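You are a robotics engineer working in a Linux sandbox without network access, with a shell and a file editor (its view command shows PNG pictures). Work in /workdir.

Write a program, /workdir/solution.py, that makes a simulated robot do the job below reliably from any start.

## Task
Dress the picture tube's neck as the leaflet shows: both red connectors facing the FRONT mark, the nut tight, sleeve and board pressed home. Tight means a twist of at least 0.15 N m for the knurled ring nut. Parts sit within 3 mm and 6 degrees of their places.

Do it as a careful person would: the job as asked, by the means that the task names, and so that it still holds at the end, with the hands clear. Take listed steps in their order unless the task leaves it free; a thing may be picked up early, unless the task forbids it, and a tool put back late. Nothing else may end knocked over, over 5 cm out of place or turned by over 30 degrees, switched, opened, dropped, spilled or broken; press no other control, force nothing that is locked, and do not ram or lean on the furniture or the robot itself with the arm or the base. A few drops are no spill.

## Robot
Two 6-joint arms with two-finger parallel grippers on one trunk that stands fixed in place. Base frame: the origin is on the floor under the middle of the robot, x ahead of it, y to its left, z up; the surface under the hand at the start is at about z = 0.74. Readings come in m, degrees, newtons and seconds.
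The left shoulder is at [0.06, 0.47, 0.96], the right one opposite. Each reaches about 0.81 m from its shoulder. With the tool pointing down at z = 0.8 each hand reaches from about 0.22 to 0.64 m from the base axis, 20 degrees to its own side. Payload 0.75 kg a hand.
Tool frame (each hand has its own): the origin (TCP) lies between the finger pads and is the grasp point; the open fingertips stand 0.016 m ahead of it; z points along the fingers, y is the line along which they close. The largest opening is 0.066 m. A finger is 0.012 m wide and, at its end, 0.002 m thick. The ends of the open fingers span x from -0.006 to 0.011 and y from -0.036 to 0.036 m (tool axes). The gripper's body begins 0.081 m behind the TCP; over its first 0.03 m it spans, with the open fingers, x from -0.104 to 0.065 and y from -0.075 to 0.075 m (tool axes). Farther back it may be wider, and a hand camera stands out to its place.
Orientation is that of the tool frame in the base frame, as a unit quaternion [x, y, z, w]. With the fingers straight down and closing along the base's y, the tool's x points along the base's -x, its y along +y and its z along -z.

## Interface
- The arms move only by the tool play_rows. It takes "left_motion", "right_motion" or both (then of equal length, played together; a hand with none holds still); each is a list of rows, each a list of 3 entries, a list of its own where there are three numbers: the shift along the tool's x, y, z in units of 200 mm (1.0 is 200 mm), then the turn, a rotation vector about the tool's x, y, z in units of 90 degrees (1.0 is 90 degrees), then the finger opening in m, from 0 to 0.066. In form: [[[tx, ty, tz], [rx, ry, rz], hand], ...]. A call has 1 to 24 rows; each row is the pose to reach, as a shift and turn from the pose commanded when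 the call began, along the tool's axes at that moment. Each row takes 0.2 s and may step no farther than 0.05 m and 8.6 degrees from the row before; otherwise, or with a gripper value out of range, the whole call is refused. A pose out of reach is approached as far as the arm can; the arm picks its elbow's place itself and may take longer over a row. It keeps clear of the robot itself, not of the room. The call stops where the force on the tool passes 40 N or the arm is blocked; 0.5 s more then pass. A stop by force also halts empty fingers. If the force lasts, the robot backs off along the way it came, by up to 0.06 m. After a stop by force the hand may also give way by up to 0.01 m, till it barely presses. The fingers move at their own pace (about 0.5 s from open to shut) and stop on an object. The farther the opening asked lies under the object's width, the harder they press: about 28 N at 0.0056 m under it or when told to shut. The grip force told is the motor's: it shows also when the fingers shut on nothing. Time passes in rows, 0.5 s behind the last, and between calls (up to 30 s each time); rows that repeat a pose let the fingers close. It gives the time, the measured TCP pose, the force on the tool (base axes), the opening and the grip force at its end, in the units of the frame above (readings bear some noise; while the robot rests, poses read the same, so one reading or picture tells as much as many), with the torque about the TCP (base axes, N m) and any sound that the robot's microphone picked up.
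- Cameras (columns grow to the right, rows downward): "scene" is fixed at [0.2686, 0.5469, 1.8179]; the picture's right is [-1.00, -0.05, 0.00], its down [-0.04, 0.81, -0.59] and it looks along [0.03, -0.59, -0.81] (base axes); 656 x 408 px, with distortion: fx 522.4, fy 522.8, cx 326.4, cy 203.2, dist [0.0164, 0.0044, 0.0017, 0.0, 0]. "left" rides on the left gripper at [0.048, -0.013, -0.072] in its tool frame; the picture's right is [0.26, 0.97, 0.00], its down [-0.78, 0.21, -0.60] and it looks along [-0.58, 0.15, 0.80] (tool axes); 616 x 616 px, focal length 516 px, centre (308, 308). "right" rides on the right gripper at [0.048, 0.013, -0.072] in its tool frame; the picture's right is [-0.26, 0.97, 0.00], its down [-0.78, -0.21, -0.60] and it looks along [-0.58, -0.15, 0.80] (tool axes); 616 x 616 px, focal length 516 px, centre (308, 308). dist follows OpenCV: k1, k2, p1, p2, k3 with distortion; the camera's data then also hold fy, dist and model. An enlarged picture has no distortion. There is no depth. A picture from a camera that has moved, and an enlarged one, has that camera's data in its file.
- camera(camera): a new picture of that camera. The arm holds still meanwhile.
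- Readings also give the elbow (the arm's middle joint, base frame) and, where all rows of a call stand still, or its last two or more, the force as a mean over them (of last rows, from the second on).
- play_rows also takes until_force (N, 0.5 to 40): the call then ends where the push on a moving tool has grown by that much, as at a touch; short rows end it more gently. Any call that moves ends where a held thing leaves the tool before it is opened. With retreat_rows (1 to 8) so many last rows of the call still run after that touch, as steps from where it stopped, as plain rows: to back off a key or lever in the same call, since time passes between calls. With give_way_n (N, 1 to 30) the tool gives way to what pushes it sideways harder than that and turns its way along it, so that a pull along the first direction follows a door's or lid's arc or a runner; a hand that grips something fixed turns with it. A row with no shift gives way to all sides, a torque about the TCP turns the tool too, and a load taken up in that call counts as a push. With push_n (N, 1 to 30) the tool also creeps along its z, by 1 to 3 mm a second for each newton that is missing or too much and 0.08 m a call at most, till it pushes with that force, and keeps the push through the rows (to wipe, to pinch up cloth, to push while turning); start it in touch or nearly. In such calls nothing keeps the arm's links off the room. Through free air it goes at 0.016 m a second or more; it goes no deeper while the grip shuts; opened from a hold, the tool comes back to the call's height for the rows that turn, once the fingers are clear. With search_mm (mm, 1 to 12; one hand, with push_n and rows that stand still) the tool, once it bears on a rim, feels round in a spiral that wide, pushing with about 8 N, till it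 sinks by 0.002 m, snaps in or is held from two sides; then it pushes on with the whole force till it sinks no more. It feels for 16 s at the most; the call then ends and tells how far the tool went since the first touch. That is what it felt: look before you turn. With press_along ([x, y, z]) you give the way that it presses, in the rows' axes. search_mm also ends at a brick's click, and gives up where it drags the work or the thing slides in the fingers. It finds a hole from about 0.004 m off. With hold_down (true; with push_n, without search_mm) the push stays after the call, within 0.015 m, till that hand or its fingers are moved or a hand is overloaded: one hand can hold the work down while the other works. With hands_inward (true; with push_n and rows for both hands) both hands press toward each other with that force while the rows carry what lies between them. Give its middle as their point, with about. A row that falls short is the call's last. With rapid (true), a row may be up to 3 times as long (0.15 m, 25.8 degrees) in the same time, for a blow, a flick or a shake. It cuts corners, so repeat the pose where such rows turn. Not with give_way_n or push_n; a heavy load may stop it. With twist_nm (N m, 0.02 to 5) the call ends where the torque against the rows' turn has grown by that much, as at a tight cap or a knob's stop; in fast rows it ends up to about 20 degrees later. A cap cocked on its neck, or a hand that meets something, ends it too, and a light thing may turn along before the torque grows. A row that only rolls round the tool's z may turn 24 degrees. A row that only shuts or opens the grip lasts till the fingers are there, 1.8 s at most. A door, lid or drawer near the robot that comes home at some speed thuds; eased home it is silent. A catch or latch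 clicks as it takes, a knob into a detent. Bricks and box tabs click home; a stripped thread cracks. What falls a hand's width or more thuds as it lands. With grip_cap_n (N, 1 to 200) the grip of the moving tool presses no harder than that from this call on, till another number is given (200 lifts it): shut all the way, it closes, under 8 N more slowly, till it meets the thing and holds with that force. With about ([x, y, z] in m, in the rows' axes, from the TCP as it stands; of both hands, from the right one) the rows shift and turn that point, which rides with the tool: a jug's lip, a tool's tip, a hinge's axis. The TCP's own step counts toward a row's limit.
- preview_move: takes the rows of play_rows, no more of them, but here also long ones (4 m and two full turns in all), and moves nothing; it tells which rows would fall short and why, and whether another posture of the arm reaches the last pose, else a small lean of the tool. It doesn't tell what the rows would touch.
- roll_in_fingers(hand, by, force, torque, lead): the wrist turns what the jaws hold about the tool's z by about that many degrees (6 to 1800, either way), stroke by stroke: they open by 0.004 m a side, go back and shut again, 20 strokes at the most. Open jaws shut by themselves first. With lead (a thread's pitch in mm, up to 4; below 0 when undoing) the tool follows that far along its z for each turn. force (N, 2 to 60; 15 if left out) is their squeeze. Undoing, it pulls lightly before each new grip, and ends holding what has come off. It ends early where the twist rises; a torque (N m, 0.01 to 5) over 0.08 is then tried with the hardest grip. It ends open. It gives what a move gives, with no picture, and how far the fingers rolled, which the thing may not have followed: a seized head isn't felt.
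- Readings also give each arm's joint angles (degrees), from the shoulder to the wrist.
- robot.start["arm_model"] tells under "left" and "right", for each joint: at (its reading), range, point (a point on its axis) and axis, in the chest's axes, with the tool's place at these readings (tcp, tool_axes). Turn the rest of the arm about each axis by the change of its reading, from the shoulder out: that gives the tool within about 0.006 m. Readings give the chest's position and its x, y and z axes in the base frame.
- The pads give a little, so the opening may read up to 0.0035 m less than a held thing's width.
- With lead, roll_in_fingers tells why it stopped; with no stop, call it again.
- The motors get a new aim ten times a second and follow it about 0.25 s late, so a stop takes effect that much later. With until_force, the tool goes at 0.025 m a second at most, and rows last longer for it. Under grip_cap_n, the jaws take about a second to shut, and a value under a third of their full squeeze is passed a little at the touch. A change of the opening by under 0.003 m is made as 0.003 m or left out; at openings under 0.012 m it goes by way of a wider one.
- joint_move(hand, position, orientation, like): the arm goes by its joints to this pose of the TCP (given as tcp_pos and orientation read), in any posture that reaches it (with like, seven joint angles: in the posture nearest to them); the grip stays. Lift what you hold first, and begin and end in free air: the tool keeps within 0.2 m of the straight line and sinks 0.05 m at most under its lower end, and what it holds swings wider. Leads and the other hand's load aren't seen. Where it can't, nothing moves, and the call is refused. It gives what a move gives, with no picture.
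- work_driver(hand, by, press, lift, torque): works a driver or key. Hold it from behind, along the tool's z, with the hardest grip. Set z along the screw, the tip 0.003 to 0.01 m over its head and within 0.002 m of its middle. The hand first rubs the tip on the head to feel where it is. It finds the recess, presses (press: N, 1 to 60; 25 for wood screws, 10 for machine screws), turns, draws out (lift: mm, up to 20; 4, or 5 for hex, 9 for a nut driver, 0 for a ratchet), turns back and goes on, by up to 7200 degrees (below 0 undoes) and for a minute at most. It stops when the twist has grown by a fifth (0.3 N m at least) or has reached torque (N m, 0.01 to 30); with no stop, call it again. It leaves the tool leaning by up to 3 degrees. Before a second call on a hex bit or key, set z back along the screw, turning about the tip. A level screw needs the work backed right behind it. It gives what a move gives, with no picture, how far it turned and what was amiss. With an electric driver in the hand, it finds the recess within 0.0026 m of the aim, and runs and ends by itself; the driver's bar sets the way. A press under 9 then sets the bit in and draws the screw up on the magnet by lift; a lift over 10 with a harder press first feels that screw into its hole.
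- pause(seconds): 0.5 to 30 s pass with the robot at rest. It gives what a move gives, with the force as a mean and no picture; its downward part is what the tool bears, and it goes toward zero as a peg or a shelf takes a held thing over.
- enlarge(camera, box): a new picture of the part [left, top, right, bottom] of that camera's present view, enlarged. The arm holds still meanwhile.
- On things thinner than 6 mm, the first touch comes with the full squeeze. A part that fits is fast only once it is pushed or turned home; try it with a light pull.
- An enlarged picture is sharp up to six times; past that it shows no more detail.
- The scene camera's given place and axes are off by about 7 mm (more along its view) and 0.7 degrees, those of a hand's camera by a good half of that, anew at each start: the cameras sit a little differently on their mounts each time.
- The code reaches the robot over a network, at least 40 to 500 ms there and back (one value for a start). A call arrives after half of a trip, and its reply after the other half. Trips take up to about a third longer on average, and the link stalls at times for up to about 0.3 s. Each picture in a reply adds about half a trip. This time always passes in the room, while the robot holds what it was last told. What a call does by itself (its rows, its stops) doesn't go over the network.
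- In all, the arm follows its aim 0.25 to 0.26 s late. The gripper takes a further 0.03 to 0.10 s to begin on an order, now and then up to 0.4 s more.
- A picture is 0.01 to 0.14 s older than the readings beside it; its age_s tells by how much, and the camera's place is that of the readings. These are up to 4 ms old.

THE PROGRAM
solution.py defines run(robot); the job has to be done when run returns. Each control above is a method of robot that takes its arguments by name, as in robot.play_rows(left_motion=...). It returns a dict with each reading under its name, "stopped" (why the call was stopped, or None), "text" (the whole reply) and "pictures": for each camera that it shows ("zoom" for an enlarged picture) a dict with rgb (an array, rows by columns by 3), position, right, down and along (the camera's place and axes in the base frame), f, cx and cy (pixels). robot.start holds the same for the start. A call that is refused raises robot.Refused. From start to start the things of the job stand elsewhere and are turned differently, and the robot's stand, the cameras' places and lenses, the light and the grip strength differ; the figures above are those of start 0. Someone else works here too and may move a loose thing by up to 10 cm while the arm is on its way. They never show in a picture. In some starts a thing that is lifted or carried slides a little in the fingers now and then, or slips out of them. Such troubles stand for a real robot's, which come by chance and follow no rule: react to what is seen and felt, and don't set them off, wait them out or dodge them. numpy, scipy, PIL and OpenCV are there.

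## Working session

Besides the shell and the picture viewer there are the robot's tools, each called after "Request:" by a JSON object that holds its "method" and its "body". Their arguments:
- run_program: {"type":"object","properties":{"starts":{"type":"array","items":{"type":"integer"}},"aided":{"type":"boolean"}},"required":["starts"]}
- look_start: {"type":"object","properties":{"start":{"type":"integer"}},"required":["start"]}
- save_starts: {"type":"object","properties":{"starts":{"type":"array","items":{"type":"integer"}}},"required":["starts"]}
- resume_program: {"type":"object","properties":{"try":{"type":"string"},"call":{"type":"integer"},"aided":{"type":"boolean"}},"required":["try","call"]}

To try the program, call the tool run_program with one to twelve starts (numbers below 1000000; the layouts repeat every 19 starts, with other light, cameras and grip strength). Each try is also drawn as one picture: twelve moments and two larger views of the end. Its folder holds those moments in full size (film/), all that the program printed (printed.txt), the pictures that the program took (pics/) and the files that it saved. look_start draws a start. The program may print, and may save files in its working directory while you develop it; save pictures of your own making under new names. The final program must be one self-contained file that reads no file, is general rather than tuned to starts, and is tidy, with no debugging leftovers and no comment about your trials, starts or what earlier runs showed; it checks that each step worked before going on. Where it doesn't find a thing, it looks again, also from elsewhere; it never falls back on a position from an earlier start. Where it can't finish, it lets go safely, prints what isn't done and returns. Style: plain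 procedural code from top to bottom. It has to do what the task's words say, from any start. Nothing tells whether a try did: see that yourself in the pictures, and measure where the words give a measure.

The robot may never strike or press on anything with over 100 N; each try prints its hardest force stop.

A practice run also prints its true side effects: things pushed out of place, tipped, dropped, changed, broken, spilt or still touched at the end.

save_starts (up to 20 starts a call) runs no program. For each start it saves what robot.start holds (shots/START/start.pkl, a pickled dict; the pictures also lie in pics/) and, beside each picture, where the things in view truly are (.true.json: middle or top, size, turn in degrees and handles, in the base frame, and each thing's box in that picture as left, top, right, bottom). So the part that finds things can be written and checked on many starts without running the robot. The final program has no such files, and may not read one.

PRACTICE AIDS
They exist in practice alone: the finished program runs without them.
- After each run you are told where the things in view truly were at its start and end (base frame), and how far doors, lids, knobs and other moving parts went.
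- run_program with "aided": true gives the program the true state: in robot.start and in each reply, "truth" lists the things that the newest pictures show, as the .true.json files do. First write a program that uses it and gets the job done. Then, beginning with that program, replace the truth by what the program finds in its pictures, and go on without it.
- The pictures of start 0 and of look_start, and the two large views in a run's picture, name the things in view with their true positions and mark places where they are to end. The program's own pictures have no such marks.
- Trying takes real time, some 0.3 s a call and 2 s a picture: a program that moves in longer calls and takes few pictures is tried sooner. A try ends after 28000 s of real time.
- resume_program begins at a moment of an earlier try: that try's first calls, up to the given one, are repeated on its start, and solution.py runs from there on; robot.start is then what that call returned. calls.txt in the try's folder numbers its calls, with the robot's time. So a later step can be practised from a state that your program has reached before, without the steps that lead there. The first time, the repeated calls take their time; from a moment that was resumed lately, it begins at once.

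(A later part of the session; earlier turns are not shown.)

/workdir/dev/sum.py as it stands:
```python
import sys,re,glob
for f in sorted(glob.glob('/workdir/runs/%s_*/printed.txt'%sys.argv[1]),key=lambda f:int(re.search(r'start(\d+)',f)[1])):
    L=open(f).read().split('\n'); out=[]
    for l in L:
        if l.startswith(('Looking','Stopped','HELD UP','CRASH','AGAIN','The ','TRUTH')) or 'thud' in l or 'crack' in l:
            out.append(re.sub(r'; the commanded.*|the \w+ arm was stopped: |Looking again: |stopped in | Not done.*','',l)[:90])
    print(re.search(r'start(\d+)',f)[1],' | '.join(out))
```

Request:
{"method": "run_program", "body": {"starts": [23,26,41,42,43,44,45,46,47,48,49,56], "aided": true}}

```text
start 23: the program ran to its end; ended at 1217 s after 731 calls; force stops 0; side effects: none; picture: runs/034_start23/film.png
truly, at the start (base frame, m): deflection yoke middle [0.581, 0.093, 0.763], turned 124.0 degrees; purity ring middle [0.503, -0.33, 0.76], turned -95.0 degrees; four-pole ring middle [0.549, -0.205, 0.76], turned -130.0 degrees; six-pole ring middle [0.526, -0.268, 0.76], turned -105.0 degrees; magnet sleeve middle [0.482, 0.218, 0.756], turned -32.0 degrees; knurled ring nut middle [0.3, -0.16, 0.745], turned -156.0 degrees; neck board middle [0.291, 0.196, 0.754], turned -118.0 degrees
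truly, at the end (base frame, m): deflection yoke middle [0.458, -0.011, 0.856], turned -89.0 degrees; purity ring middle [0.455, -0.01, 0.891], turned -92.0 degrees; four-pole ring middle [0.455, -0.01, 0.895], turned -97.0 degrees; six-pole ring middle [0.458, -0.007, 0.899], turned 175.0 degrees; magnet sleeve middle [0.458, -0.01, 0.896], turned -13.0 degrees; knurled ring nut middle [0.458, -0.01, 0.907], turned -43.0 degrees; neck board middle [0.458, -0.01, 0.949], turned -88.0 degrees

start 26: the program ran to its end; ended at 1089 s after 765 calls; force stops 0; side effects: none; picture: runs/034_start26/film.png
truly, at the start (base frame, m): deflection yoke middle [0.525, -0.271, 0.763], turned -120.0 degrees; purity ring middle [0.243, -0.494, 0.76], turned -94.0 degrees; four-pole ring middle [0.287, -0.367, 0.76], turned -129.0 degrees; six-pole ring middle [0.265, -0.431, 0.76], turned -104.0 degrees; magnet sleeve middle [0.641, -0.153, 0.756], turned -154.0 degrees; knurled ring nut middle [0.232, -0.221, 0.745], turned 100.0 degrees; neck board middle [0.46, 0.088, 0.754], turned 155.0 degrees; leaflet middle [0.598, -0.464, 0.873], turned -129.0 degrees; peg board middle [0.268, -0.432, 0.752], turned -109.0 degrees
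truly, at the end (base frame, m): deflection yoke middle [0.388, -0.189, 0.856], turned -134.0 degrees; purity ring middle [0.385, -0.187, 0.891], turned -135.0 degrees; four-pole ring middle [0.385, -0.187, 0.895], turned -135.0 degrees; six-pole ring middle [0.385, -0.187, 0.899], turned -134.0 degrees; magnet sleeve middle [0.387, -0.19, 0.896], turned -89.0 degrees; knurled ring nut middle [0.387, -0.19, 0.907], turned 86.0 degrees; neck board middle [0.387, -0.19, 0.949], turned -135.0 degrees; peg board middle [0.269, -0.432, 0.752], turned -109.0 degrees; leaflet middle [0.598, -0.464, 0.873], turned -129.0 degrees

start 41: the program ran to its end; ended at 996 s after 616 calls; force stops 0; side effects: none; picture: runs/034_start41/film.png
truly, at the start (base frame, m): deflection yoke middle [0.427, 0.082, 0.763], turned -113.0 degrees; purity ring middle [0.489, -0.356, 0.76], turned -70.0 degrees; four-pole ring middle [0.477, -0.223, 0.76], turned -105.0 degrees; six-pole ring middle [0.483, -0.29, 0.76], turned -80.0 degrees; magnet sleeve middle [0.548, 0.209, 0.756], turned -115.0 degrees; knurled ring nut middle [0.394, -0.205, 0.745], turned 6.0 degrees; neck board middle [0.259, 0.154, 0.754], turned 12.0 degrees
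truly, at the end (base frame, m): deflection yoke middle [0.408, -0.061, 0.856], turned -89.0 degrees; purity ring middle [0.404, -0.06, 0.891], turned -89.0 degrees; four-pole ring middle [0.404, -0.06, 0.895], turned -91.0 degrees; six-pole ring middle [0.405, -0.061, 0.899], turned -90.0 degrees; magnet sleeve middle [0.408, -0.06, 0.896], turned -105.0 degrees; knurled ring nut middle [0.408, -0.06, 0.907], turned -68.0 degrees; neck board middle [0.408, -0.06, 0.949], turned -90.0 degrees

start 42: the program ran to its end; ended at 964 s after 533 calls; force stops 0; side effects: none; picture: runs/034_start42/film.png
truly, at the start (base frame, m): deflection yoke middle [0.581, 0.093, 0.763], turned 124.0 degrees; purity ring middle [0.503, -0.33, 0.76], turned -95.0 degrees; four-pole ring middle [0.549, -0.205, 0.76], turned -130.0 degrees; six-pole ring middle [0.526, -0.268, 0.76], turned -105.0 degrees; magnet sleeve middle [0.482, 0.218, 0.756], turned -32.0 degrees; knurled ring nut middle [0.3, -0.16, 0.745], turned -156.0 degrees; neck board middle [0.291, 0.196, 0.754], turned -118.0 degrees
truly, at the end (base frame, m): deflection yoke middle [0.64, 0.088, 0.763], turned 126.0 degrees; purity ring middle [0.503, -0.33, 0.76], turned -95.0 degrees; four-pole ring middle [0.549, -0.205, 0.76], turned -130.0 degrees; six-pole ring middle [0.526, -0.268, 0.76], turned -105.0 degrees; magnet sleeve middle [0.482, 0.218, 0.756], turned -32.0 degrees; knurled ring nut middle [0.3, -0.16, 0.745], turned -156.0 degrees; neck board middle [0.291, 0.196, 0.754], turned -118.0 degrees

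start 43: the program ran to its end; ended at 838 s after 535 calls; force stops 0; side effects: none; picture: runs/034_start43/film.png
truly, at the start (base frame, m): deflection yoke middle [0.478, -0.036, 0.763], turned -50.0 degrees; purity ring middle [0.442, -0.496, 0.76], turned -92.0 degrees; four-pole ring middle [0.481, -0.368, 0.76], turned -127.0 degrees; six-pole ring middle [0.462, -0.433, 0.76], turned -102.0 degrees; magnet sleeve middle [0.295, -0.016, 0.756], turned -78.0 degrees; knurled ring nut middle [0.288, -0.362, 0.745], turned -26.0 degrees; neck board middle [0.295, 0.068, 0.754], turned -141.0 degrees; peg board middle [0.465, -0.433, 0.752], turned -107.0 degrees
truly, at the end (base frame, m): deflection yoke middle [0.359, -0.16, 0.856], turned -88.0 degrees; purity ring middle [0.354, -0.16, 0.891], turned -89.0 degrees; four-pole ring middle [0.355, -0.16, 0.895], turned -89.0 degrees; six-pole ring middle [0.354, -0.16, 0.899], turned -91.0 degrees; magnet sleeve middle [0.358, -0.16, 0.896], turned -69.0 degrees; knurled ring nut middle [0.358, -0.16, 0.907], turned -24.0 degrees; neck board middle [0.358, -0.16, 0.949], turned -89.0 degrees; peg board middle [0.466, -0.432, 0.752], turned -107.0 degrees

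start 44: the program ran to its end; ended at 1266 s after 758 calls; force stops 0; side effects: none; picture: runs/034_start44/film.png
truly, at the start (base frame, m): deflection yoke middle [0.624, 0.373, 0.763], turned 158.0 degrees; purity ring middle [0.569, -0.315, 0.76], turned -73.0 degrees; four-pole ring middle [0.564, -0.181, 0.76], turned -108.0 degrees; six-pole ring middle [0.566, -0.248, 0.76], turned -83.0 degrees; magnet sleeve middle [0.539, 0.119, 0.756], turned -86.0 degrees; knurled ring nut middle [0.437, -0.211, 0.745], turned -77.0 degrees; neck board middle [0.382, 0.114, 0.754], turned -132.0 degrees
truly, at the end (base frame, m): deflection yoke middle [0.458, -0.011, 0.856], turned -89.0 degrees; purity ring middle [0.455, -0.01, 0.891], turned -90.0 degrees; four-pole ring middle [0.56, -0.177, 0.761], turned -103.0 degrees; six-pole ring middle [0.567, -0.248, 0.76], turned -83.0 degrees; magnet sleeve middle [0.458, -0.01, 0.896], turned -45.0 degrees; neck board middle [0.382, 0.114, 0.754], turned -132.0 degrees

start 45: the program ran to its end; ended at 1054 s after 609 calls; force stops 0; side effects: none; picture: runs/034_start45/film.png
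truly, at the start (base frame, m): deflection yoke middle [0.525, -0.271, 0.763], turned -120.0 degrees; purity ring middle [0.243, -0.494, 0.76], turned -94.0 degrees; four-pole ring middle [0.287, -0.367, 0.76], turned -129.0 degrees; six-pole ring middle [0.265, -0.431, 0.76], turned -104.0 degrees; magnet sleeve middle [0.641, -0.153, 0.756], turned -154.0 degrees; knurled ring nut middle [0.232, -0.221, 0.745], turned 100.0 degrees; neck board middle [0.46, 0.088, 0.754], turned 155.0 degrees
truly, at the end (base frame, m): deflection yoke middle [0.387, -0.19, 0.856], turned -135.0 degrees; purity ring middle [0.385, -0.187, 0.891], turned -135.0 degrees; four-pole ring middle [0.386, -0.187, 0.895], turned -135.0 degrees; six-pole ring middle [0.385, -0.187, 0.899], turned -136.0 degrees; magnet sleeve middle [0.387, -0.19, 0.896], turned -114.0 degrees; knurled ring nut middle [0.387, -0.19, 0.907], turned 86.0 degrees; neck board middle [0.387, -0.19, 0.949], turned -136.0 degrees; peg board middle [0.269, -0.431, 0.752], turned -109.0 degrees; leaflet middle [0.598, -0.464, 0.873], turned -129.0 degrees

start 46: the program ran to its end; ended at 939 s after 659 calls; force stops 0; side effects: none; picture: runs/034_start46/film.png
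truly, at the start (base frame, m): deflection yoke middle [0.458, 0.034, 0.763], turned 67.0 degrees; purity ring middle [0.521, -0.446, 0.76], turned -69.0 degrees; four-pole ring middle [0.509, -0.313, 0.76], turned -104.0 degrees; six-pole ring middle [0.515, -0.38, 0.76], turned -79.0 degrees; magnet sleeve middle [0.516, 0.136, 0.756], turned -59.0 degrees; knurled ring nut middle [0.289, -0.265, 0.745], turned -4.0 degrees; neck board middle [0.267, -0.015, 0.754], turned -101.0 degrees
truly, at the end (base frame, m): deflection yoke middle [0.407, -0.161, 0.856], turned -88.0 degrees; purity ring middle [0.404, -0.16, 0.891], turned -90.0 degrees; four-pole ring middle [0.405, -0.161, 0.895], turned -90.0 degrees; six-pole ring middle [0.404, -0.159, 0.899], turned -90.0 degrees; magnet sleeve middle [0.408, -0.16, 0.896], turned -59.0 degrees; knurled ring nut middle [0.408, -0.16, 0.907], turned -15.0 degrees; neck board middle [0.408, -0.16, 0.949], turned -91.0 degrees; peg board middle [0.519, -0.379, 0.752], turned -84.0 degrees

start 47: the program ran to its end; ended at 1042 s after 658 calls; force stops 0; side effects: none; picture: runs/034_start47/film.png
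truly, at the start (base frame, m): deflection yoke middle [0.408, -0.02, 0.763], turned -96.0 degrees; purity ring middle [0.419, -0.448, 0.76], turned -77.0 degrees; four-pole ring middle [0.424, -0.314, 0.76], turned -112.0 degrees; six-pole ring middle [0.421, -0.381, 0.76], turned -87.0 degrees; magnet sleeve middle [0.548, 0.137, 0.756], turned 15.0 degrees; knurled ring nut middle [0.269, -0.279, 0.745], turned -39.0 degrees; neck board middle [0.282, 0.008, 0.754], turned -121.0 degrees; peg board middle [0.425, -0.381, 0.752], turned -92.0 degrees
truly, at the end (base frame, m): deflection yoke middle [0.408, -0.159, 0.856], turned -91.0 degrees; purity ring middle [0.405, -0.16, 0.891], turned -90.0 degrees; four-pole ring middle [0.405, -0.16, 0.895], turned -91.0 degrees; six-pole ring middle [0.404, -0.16, 0.899], turned -91.0 degrees; magnet sleeve middle [0.408, -0.16, 0.896], turned 16.0 degrees; knurled ring nut middle [0.408, -0.16, 0.907], turned -105.0 degrees; neck board middle [0.408, -0.16, 0.949], turned -90.0 degrees; peg board middle [0.428, -0.38, 0.752], turned -91.0 degrees

start 48: the program ran to its end; ended at 1068 s after 629 calls; force stops 0; side effects: none; picture: runs/034_start48/film.png
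truly, at the start (base frame, m): deflection yoke middle [0.482, -0.102, 0.763], turned 124.0 degrees; purity ring middle [0.368, -0.388, 0.76], turned -98.0 degrees; four-pole ring middle [0.419, -0.264, 0.76], turned -133.0 degrees; six-pole ring middle [0.393, -0.326, 0.76], turned -108.0 degrees; magnet sleeve middle [0.511, 0.055, 0.756], turned -116.0 degrees; knurled ring nut middle [0.268, -0.266, 0.745], turned 175.0 degrees; neck board middle [0.234, 0.044, 0.754], turned -119.0 degrees; peg board middle [0.396, -0.327, 0.752], turned -113.0 degrees
truly, at the end (base frame, m): deflection yoke middle [0.359, -0.061, 0.856], turned -90.0 degrees; purity ring middle [0.355, -0.06, 0.891], turned -89.0 degrees; four-pole ring middle [0.354, -0.06, 0.895], turned -91.0 degrees; six-pole ring middle [0.354, -0.061, 0.899], turned -89.0 degrees; magnet sleeve middle [0.358, -0.06, 0.896], turned -115.0 degrees; knurled ring nut middle [0.358, -0.06, 0.907], turned 159.0 degrees; neck board middle [0.358, -0.06, 0.949], turned -90.0 degrees; peg board middle [0.396, -0.327, 0.752], turned -113.0 degrees

start 49: the program ran to its end; ended at 1487 s after 921 calls; force stops 0; side effects: none; picture: runs/034_start49/film.png
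truly, at the start (base frame, m): deflection yoke middle [0.505, 0.081, 0.763], turned 83.0 degrees; purity ring middle [0.551, -0.428, 0.76], turned -69.0 degrees; four-pole ring middle [0.538, -0.294, 0.76], turned -104.0 degrees; six-pole ring middle [0.544, -0.361, 0.76], turned -79.0 degrees; magnet sleeve middle [0.545, 0.245, 0.756], turned -61.0 degrees; knurled ring nut middle [0.523, -0.206, 0.745], turned 29.0 degrees; neck board middle [0.366, 0.072, 0.754], turned -131.0 degrees
truly, at the end (base frame, m): deflection yoke middle [0.509, -0.06, 0.856], turned -90.0 degrees; purity ring middle [0.505, -0.06, 0.891], turned -92.0 degrees; four-pole ring middle [0.505, -0.06, 0.895], turned -92.0 degrees; six-pole ring middle [0.505, -0.059, 0.899], turned -126.0 degrees; magnet sleeve middle [0.508, -0.06, 0.896], turned -155.0 degrees; knurled ring nut middle [0.508, -0.06, 0.907], turned -31.0 degrees; neck board middle [0.508, -0.06, 0.949], turned -89.0 degrees

start 56: the program ran to its end; ended at 2192 s after 1149 calls; force stops 0; side effects: none; picture: runs/034_start56/film.png
truly, at the start (base frame, m): deflection yoke middle [0.336, 0.135, 0.763], turned 151.0 degrees; purity ring middle [0.46, -0.357, 0.76], turned -73.0 degrees; four-pole ring middle [0.455, -0.223, 0.76], turned -108.0 degrees; six-pole ring middle [0.457, -0.291, 0.76], turned -83.0 degrees; magnet sleeve middle [0.513, 0.193, 0.756], turned -89.0 degrees; knurled ring nut middle [0.356, -0.161, 0.745], turned -16.0 degrees; neck board middle [0.356, 0.277, 0.754], turned -104.0 degrees
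truly, at the end (base frame, m): deflection yoke middle [0.409, -0.01, 0.856], turned -89.0 degrees; purity ring middle [0.405, -0.01, 0.891], turned -91.0 degrees; four-pole ring middle [0.405, -0.01, 0.895], turned -92.0 degrees; six-pole ring middle [0.404, -0.01, 0.899], turned -90.0 degrees; magnet sleeve middle [0.408, -0.01, 0.896], turned -90.0 degrees; knurled ring nut middle [0.408, -0.01, 0.907], turned 128.0 degrees; neck board middle [0.356, 0.277, 0.754], turned -104.0 degrees; peg board middle [0.461, -0.289, 0.752], turned -88.0 degrees
```

```bash
cd /workdir && python3 dev/sum.py 034 && wc -l src/*.py
```

```text
23 the yoke is not where it was. | TRUTH yoke [0.437, 0.151, 0.763] -170.0 tilt 0 | HELD UP board -0.4 | HELD UP board -0.7 | The neck is dressed.
26 the yoke is not in the fingers. | TRUTH yoke [0.542, -0.273, 0.763] -121.0 tilt 0 | HELD UP sleeve -21.7 | HELD UP orange ring -37.0 | HELD UP blue ring -37.0 | HELD UP blue ring -36.3 | AGAIN blue ring | HELD UP green ring -36.3 | HELD UP green ring -36.8 | HELD UP board -1.1 | HELD UP board -1.2 | HELD UP board -1.4 | The neck is dressed.
41 HELD UP green ring -36.3 | HELD UP green ring -36.2 | The neck is dressed.
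42 row 4 (left hand): the held thing left the tool | TRUTH yoke [0.64, 0.088, 0.763] 126.0 tilt 0 | the yoke is not to be seen on the neck. | TRUTH yoke [0.64, 0.088, 0.763] 126.0 tilt 0 | the yoke is not to be seen on the neck. | TRUTH yoke [0.64, 0.088, 0.763] 126.0 tilt 0 | the yoke is not to be seen on the neck. | TRUTH yoke [0.64, 0.088, 0.763] 126.0 tilt 0 | the yoke is not to be seen on the neck. | TRUTH yoke [0.64, 0.088, 0.763] 126.0 tilt 0 | the yoke is not to be seen on the neck. | TRUTH yoke [0.64, 0.088, 0.763] 126.0 tilt 0 | the yoke is not to be seen on the neck. | TRUTH yoke [0.64, 0.088, 0.763] 126.0 tilt 0 | the yoke is not to be seen on the neck. | TRUTH yoke [0.64, 0.088, 0.763] 126.0 tilt 0 | Stopped, because the yoke could not be mounted.
43 HELD UP board -1.7 | HELD UP board -1.2 | The neck is dressed.
44 the yoke is not in the fingers. | TRUTH yoke [0.342, 0.191, 0.763] 98.0 tilt 0 | row 7 (right hand): the held thing left the tool | TRUTH blue ring [0.56, -0.177, 0.761] -103.0 tilt 24 | the blue ring is not where it was. | TRUTH blue ring [0.56, -0.177, 0.761] -103.0 tilt 24 | the blue ring is not where it was. | TRUTH blue ring [0.56, -0.177, 0.761] -103.0 tilt 24 | the blue ring is not where it was. | TRUTH blue ring [0.56, -0.177, 0.761] -103.0 tilt 24 | the blue ring is not where it was. | TRUTH blue ring [0.56, -0.177, 0.761] -103.0 tilt 24 | the blue ring is not where it was. | TRUTH blue ring [0.56, -0.177, 0.761] -103.0 tilt 24 | the blue ring is not where it was. | TRUTH blue ring [0.56, -0.177, 0.761] -103.0 tilt 24 | the blue ring is not where it was. | TRUTH blue ring [0.56, -0.177, 0.761] -103.0 tilt 24 | Stopped, because the blue ring could not be mounted.
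45 HELD UP orange ring -36.5 | HELD UP green ring -36.9 | HELD UP board -0.7 | HELD UP board -0.4 | HELD UP board 0.5 | The neck is dressed.
46 the yoke is not where it was. | TRUTH yoke [0.391, 0.083, 0.763] 66.0 tilt 0 | HELD UP board -0.6 | HELD UP board -0.6 | HELD UP board 0.2 | HELD UP board -0.9 | HELD UP board -0.1 | HELD UP board -0.2 | The neck is dressed.
47 the nut is not where it was. | TRUTH nut [0.234, -0.364, 0.745] -39.0 tilt 0 | HELD UP board -0.1 | HELD UP board 0.3 | HELD UP board -1.5 | HELD UP board -0.6 | The neck is dressed.
48 no good grip on the yoke came about. | TRUTH yoke [0.482, -0.102, 0.763] 124.0 tilt 0 | HELD UP green ring -36.3 | The neck is dressed.
49 HELD UP yoke 6.7 | HELD UP yoke -26.5 | HELD UP yoke -17.9 | HELD UP yoke -18.0 | AGAIN yoke | the sleeve is not where it was. | TRUTH sleeve [0.591, 0.217, 0.756] -61.0 tilt 0 | HEARD thud row 15 (left hand): the held thing left the tool | row 15 (left hand): the held thing left the tool | TRUTH sleeve [0.353, -0.011, 0.756] -165.0 tilt 0 | the sleeve is not to be seen on the neck. | HELD UP board -1.4 | HELD UP board -0.8 | HELD UP board -0.8 | The neck is dressed.
56 the yoke is not where it was. | TRUTH yoke [0.421, 0.158, 0.763] 151.0 tilt 0 | AGAIN orange ring | HELD UP blue ring -39.8 | no good grip on the board came about. | TRUTH board [0.356, 0.277, 0.754] -104.0 tilt 0 | no good grip on the board came about. | TRUTH board [0.356, 0.277, 0.754] -104.0 tilt 0 | no good grip on the board came about. | TRUTH board [0.356, 0.277, 0.754] -104.0 tilt 0 | no good grip on the board came about. | TRUTH board [0.356, 0.277, 0.754] -104.0 tilt 0 | no good grip on the board came about. | TRUTH board [0.356, 0.277, 0.754] -104.0 tilt 0 | no good grip on the board came about. | TRUTH board [0.356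, 0.277, 0.754] -104.0 tilt 0 | no good grip on the board came about. | TRUTH board [0.356, 0.277, 0.754] -104.0 tilt 0 | no good grip on the board came about. | TRUTH board [0.356, 0.277, 0.754] -104.0 tilt 0 | Stopped, because the board could not be mounted.
  134 src/a_kin.py
  148 src/b_move.py
  102 src/c_cal.py
  199 src/d_see.py
  187 src/e_plan.py
  121 src/f_find.py
  175 src/g_do.py
  229 src/h_job.py
 1295 total
```

```bash
cd /workdir && cat src/a_kin.py src/b_move.py
```

```text
import itertools

import cv2
import numpy as np
from scipy.linalg import block_diag
from scipy.spatial.transform import Rotation

UP = np.array([0.0, 0.0, 1.0])
HANDS = ("right", "left")
WIDE_OPEN = 0.066
REACH = 0.597
MAT = np.float32([59, 90, 85])

ARMS = {}
WORLD = {}


# ---------------------------------------------------------------- geometry and the arm's kinematics

def turn(vector):
    return Rotation.from_rotvec(vector).as_matrix()


def turn_of(matrix):
    return Rotation.from_matrix(matrix).as_rotvec()


def rz(angle):
    c, s = np.cos(angle), np.sin(angle)
    return np.array([[c, -s, 0], [s, c, 0], [0, 0, 1.0]])


def ry(angle):
    c, s = np.cos(angle), np.sin(angle)
    return np.array([[c, 0, s], [0, 1.0, 0], [-s, 0, c]])


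def wrap(angle):
    return (angle + np.pi) % (2 * np.pi) - np.pi


def norm(vector):
    return np.linalg.norm(vector, axis=-1)


def yaw_of(R):
    return np.arctan2(R[1, 0], R[0, 0])


def relative(frame, pose):
    return (pose[0] - frame[0]) @ frame[1], frame[1].T @ pose[1]


def placed(frame, pose):
    return frame[0] + frame[1] @ pose[0], frame[1] @ pose[1]


def nearest_turn(matrix):
    u, _, v = np.linalg.svd(matrix)
    return u @ v


def pointing(heading, lean):
    """Tool axes with the fingers down, the camera facing the heading and the fingertips leaning that way."""
    return rz(heading) @ ry(np.pi - lean)


def make_arm(start, hand):
    model, picture = start["arm_model"][hand], start["pictures"][hand]
    points = np.array(model["point"])
    side = 1.0 if hand == "right" else -1.0
    gaze = np.array([[-0.2560 * side, -0.7755, -0.5771], [0.9667, -0.2055 * side, -0.1527 * side], [0, -0.5969, 0.8023]])
    return dict(name=hand, side=side, shoulder=points[1] + np.round(start["chest position"], 3),
                upper=norm(points[3] - points[1]), fore=norm(points[5] - points[3]), hand=norm(model["tcp"] - points[5]),
                eye=np.array([0.0483, 0.01285 * side, -0.072]), gaze=nearest_turn(gaze), focal=picture["f"],
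                size=picture["rgb"].shape[0], error=np.zeros(15), drift=np.zeros(3), slack=np.zeros(6), grip=WIDE_OPEN,
                gains=np.ones(3), knows_neck=False, load=None)


def forward(arm, q):
    """TCP, tool axes, and each joint's axis and pivot."""
    waist = rz(q[0])
    upper = waist @ ry(q[1])
    fore = upper @ ry(q[2])
    rolled = fore @ rz(q[3])
    tool = rolled @ ry(q[4]) @ rz(q[5])
    elbow = arm["shoulder"] + arm["upper"] * upper[:, 2]
    wrist = elbow + arm["fore"] * fore[:, 2]
    axes = np.array([UP, waist[:, 1], waist[:, 1], fore[:, 2], rolled[:, 1], tool[:, 2]])
    pivots = np.array([arm["shoulder"], arm["shoulder"], elbow, wrist, wrist, wrist])
    return wrist + arm["hand"] * tool[:, 2], tool, axes, pivots


def inverse(arm, p, R):
    w = p - arm["hand"] * R[:, 2] - arm["shoulder"]
    a, b = arm["upper"], arm["fore"]
    waist = np.arctan2(w[1], w[0])
    elbow = np.arccos(min(1.0, (w @ w - a * a - b * b) / (2 * a * b)))
    shoulder = np.arctan2(np.hypot(w[0], w[1]), w[2]) - np.arctan2(b * np.sin(elbow), a + b * np.cos(elbow))
    M = (rz(waist) @ ry(shoulder + elbow)).T @ R
    return np.array([waist, shoulder, elbow, np.arctan2(M[1, 2], M[0, 2]),
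                     np.arccos(np.clip(M[2, 2], -1, 1)), np.arctan2(M[2, 1], -M[2, 0])])


def as_true(arm, p, R):
    """Where the tool is when it reads (p, R). arm["error"]: joint offsets, camera shift, camera turn, base shift."""
    p, R = forward(arm, inverse(arm, p, R) + arm["error"][:6])[:2]
    return p + arm["error"][12:], R


def as_read(arm, p, R):
    return forward(arm, inverse(arm, p - arm["error"][12:], R) - arm["error"][:6])[:2]


def camera_pose(arm, q):
    """The hand camera's place and axes at the read joint angles, and how they depend on arm["error"]."""
    error = arm["error"]
    p, R, axes, pivots = forward(arm, q + error[:6])
    eye = p + R @ (arm["eye"] + error[6:9])
    slope = np.zeros((6, 15))
    slope[:3, :6], slope[3:, :6] = np.cross(axes, eye - pivots).T, axes.T
    slope[:3, 6:9], slope[3:, 9:12], slope[:3, 12:] = R, R, np.eye(3)
    return eye + error[12:], R @ turn(error[9:12]) @ arm["gaze"], slope


def within_reach(arm, p, R, reach=REACH + 0.004):
    """R, leant as little as it takes for the wrist to reach."""
    for _ in range(80):
        w = p - arm["hand"] * R[:, 2] - arm["shoulder"] - arm["error"][12:]
        if norm(w) <= reach:
            break
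        axis = np.cross(R[:, 2], w)
        R = turn(axis / norm(axis) * 0.015) @ R
    return R


# ---------------------------------------------------------------- moving and taking pictures

def note(reply):
    for hand, arm in ARMS.items():
        if hand + "_tcp_pos" in reply:
            arm["read"] = np.array(reply[hand + "_tcp_pos"]), Rotation.from_quat(reply[hand + "_orientation"]).as_matrix()
            arm["opening"] = reply[hand + "_opening"]
            arm["force"], arm["torque"] = np.array(reply[hand + "_ft_force"]), np.array(reply[hand + "_torque"])
    WORLD["snapped"] |= "snap" in str(reply.get("heard"))
    say("HEARD", reply.get("heard"), reply.get("stopped"), reply.get("time")) if reply.get("heard") or reply.get("stopped") else None
    return reply


def where(arm):
    return as_true(arm, arm["read"][0] + arm["drift"], arm["read"][1])


def play_of(arm):
    """How far each joint's aim must lead before friction lets it follow. The shoulder's grows with its load."""
    p, R = arm["read"]
    return np.radians([0.08, 0.24 + norm((p - arm["hand"] * R[:, 2] - arm["shoulder"])[:2]), 0.17, 0.1, 0.15, 0.05])


def play(arm, poses, **options):
    """Command the tool through poses (as read), in rows short enough to be accepted."""
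    path, (p, R) = [], arm["aim"]
    for goal_p, goal_R in poses:
        w = turn_of(goal_R @ R.T)
        n = int(max(1, np.ceil(norm(w) / 0.145), np.ceil(norm(goal_p - p) / 0.048)))
        path += [(p + (goal_p - p) * k / n, turn(w * k / n) @ R) for k in range(1, n + 1)]
        p, R = goal_p, goal_R
    for first in range(0, len(path), 24):
        (p0, R0), part = arm["aim"], path[first:first + 24]
        rows = [[(R0.T @ (p - p0) / 0.2).tolist(), (turn_of(R0.T @ R) / (np.pi / 2)).tolist(), float(arm["grip"])]
                for p, R in part]
        reply = note(WORLD["robot"].play_rows(**{arm["name"] + "_motion": rows}, **options))
        joints = [inverse(arm, *pose) for pose in [arm["aim"]] + part]
        for change in wrap(np.diff(joints, axis=0)):
            arm["slack"] = np.clip(arm["slack"] + change, -play_of(arm), play_of(arm))
        arm["aim"] = arm["read"] if reply["stopped"] else part[-1]
        if reply["stopped"]:
            break
    return reply


def line(arm, a, b, step):
    """Poses along the straight line from a to b, turning the way that keeps the wrist off its stop."""
    qa, qb = (inverse(arm, p, within_reach(arm, p, R)) for p, R in (a, b))
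    yaw = (qb[0] - qa[0]) - (qb[5] - qa[5])
    w = turn_of(rz(-yaw) @ b[1] @ a[1].T)
    n = int(max(1, np.ceil(norm(b[0] - a[0]) / step), np.ceil((abs(yaw) + norm(w)) / 0.12)))
    return [(a[0] + (b[0] - a[0]) * k / n, rz(yaw * k / n) @ turn(w * k / n) @ a[1]) for k in range(1, n + 1)]


def move(arm, *goals, step=0.035, rest=1):
    """Go through the true poses in straight lines."""
    poses, last = [], as_true(arm, *arm["aim"])
    for goal in goals:
        poses += [as_read(arm, p, within_reach(arm, p, R)) for p, R in line(arm, last, goal, step)]
        last = goal
    stopped = play(arm, poses + poses[-1:] * rest)["stopped"]
    if stopped:
        raise LookupError(f"the {arm['name']} arm was stopped: {stopped}")


def tinted(rgb, gains):
    return np.clip(rgb * gains + 0.5, 0, 255).astype(np.uint8)


def balance(pictures):
    """Scale each camera's colours so that the mat, which fills most of its pictures, looks as in white light."""
    for arm in ARMS.values():
        own = [picture for picture in pictures if picture["arm"] is arm]
        pixels = np.concatenate([picture["rgb"][::4, ::4].reshape(-1, 3) for picture in own])
        arm["gains"] = MAT / np.median(pixels[(pixels[:, 0] < 0.92 * pixels[:, 1]) & (pixels[:, 1] > 30)], 0)
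        for picture in own:
            picture["rgb"] = tinted(picture["rgb"], arm["gains"])


def picture_of(arm, reply):
    picture = next(iter(reply["pictures"].values()))
    R = nearest_turn(np.stack([picture["right"], picture["down"], picture["along"]], 1)) @ arm["gaze"].T
    joints = inverse(arm, np.array(picture["position"]) - R @ arm["eye"], R)
    eye, axes, _ = camera_pose(arm, joints)
    arm["drift"] = forward(arm, joints)[0] - arm["read"][0]
    TRUTH[0] = reply.get("truth")  # dev
    return dict(arm=arm, joints=joints, eye=eye, axes=axes, rgb=tinted(picture["rgb"], arm["gains"]), f=picture["f"],
                centre=np.array([picture["cx"], picture["cy"]]), tool=as_true(arm, *forward(arm, joints)[:2]))


def photograph(arm):
    return picture_of(arm, WORLD["robot"].camera(camera=arm["name"]))


def close_up(arm, point, radius):
    """An enlarged picture of what lies within the radius of the point."""
    eye, axes, _ = camera_pose(arm, inverse(arm, *arm["read"]))
    seen, middle = (point - eye) @ axes, arm["size"] // 2
    half = int(np.clip(radius / max(seen[2], 0.02) * arm["focal"], middle / 6 + 1, middle))
    u, v = (int(c) for c in np.clip(seen[:2] / max(seen[2], 0.02) * arm["focal"] + middle, half, 2 * middle - half))
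    return picture_of(arm, WORLD["robot"].enlarge(camera=arm["name"], box=[u - half, v - half, u + half, v + half]))


def project(picture, points):
    seen = (points - picture["eye"]) @ picture["axes"]
    return seen[..., :2] / np.maximum(seen[..., 2:], 1e-3) * picture["f"] + picture["centre"]


def survey_pose(arm, x, inward, z, heading, lean):
    p = np.array([x, arm["shoulder"][1] + arm["side"] * inward, z])
    return p, pointing(np.radians(heading) * arm["side"], np.radians(lean))


def park(arm):
    pose = survey_pose(arm, 0.28, -0.02, 1.10, 0, 0)
    if norm(as_true(arm, *arm["aim"])[0] - pose[0]) > 0.01:
        move(arm, pose)


SURVEY = np.array([(0.28, 0.00, 1.13, 15, -15), (0.28, 0.01, 1.15, 75, -15), (0.32, -0.08, 1.16, 85, -20), (0.45, 0.04, 1.16, 110, -20),
                   (0.40, 0.01, 1.15, 65, -10), (0.31, 0.18, 1.13, 80, -20), (0.27, 0.22, 1.06, 35, 20), (0.23, 0.19, 1.14, 10, -15),
                   (0.22, 0.35, 1.15, 10, -5), (0.27, 0.38, 1.06, -20, 15), (0.35, 0.21, 1.16, -55, -25)])
OTHER_SURVEY = SURVEY + (0.04, 0, -0.01, -30, 5)


def survey(poses):
    """Pictures of the table from both hands."""
    pictures = []
    for arm in ARMS.values():
        park(arm)
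    for arm in ARMS.values():
        for pose in poses:
            move(arm, survey_pose(arm, *pose), rest=2)
            pictures.append(photograph(arm))
        park(arm)
    return pictures


def begin(robot):
    WORLD.clear()
    WORLD.update(robot=robot, snapped=False, done=[], loose={}, pegs={})
    for hand in HANDS:
        ARMS[hand] = make_arm(robot.start, hand)
    note(robot.start)
    for arm in ARMS.values():
        arm["aim"] = arm["read"]
```

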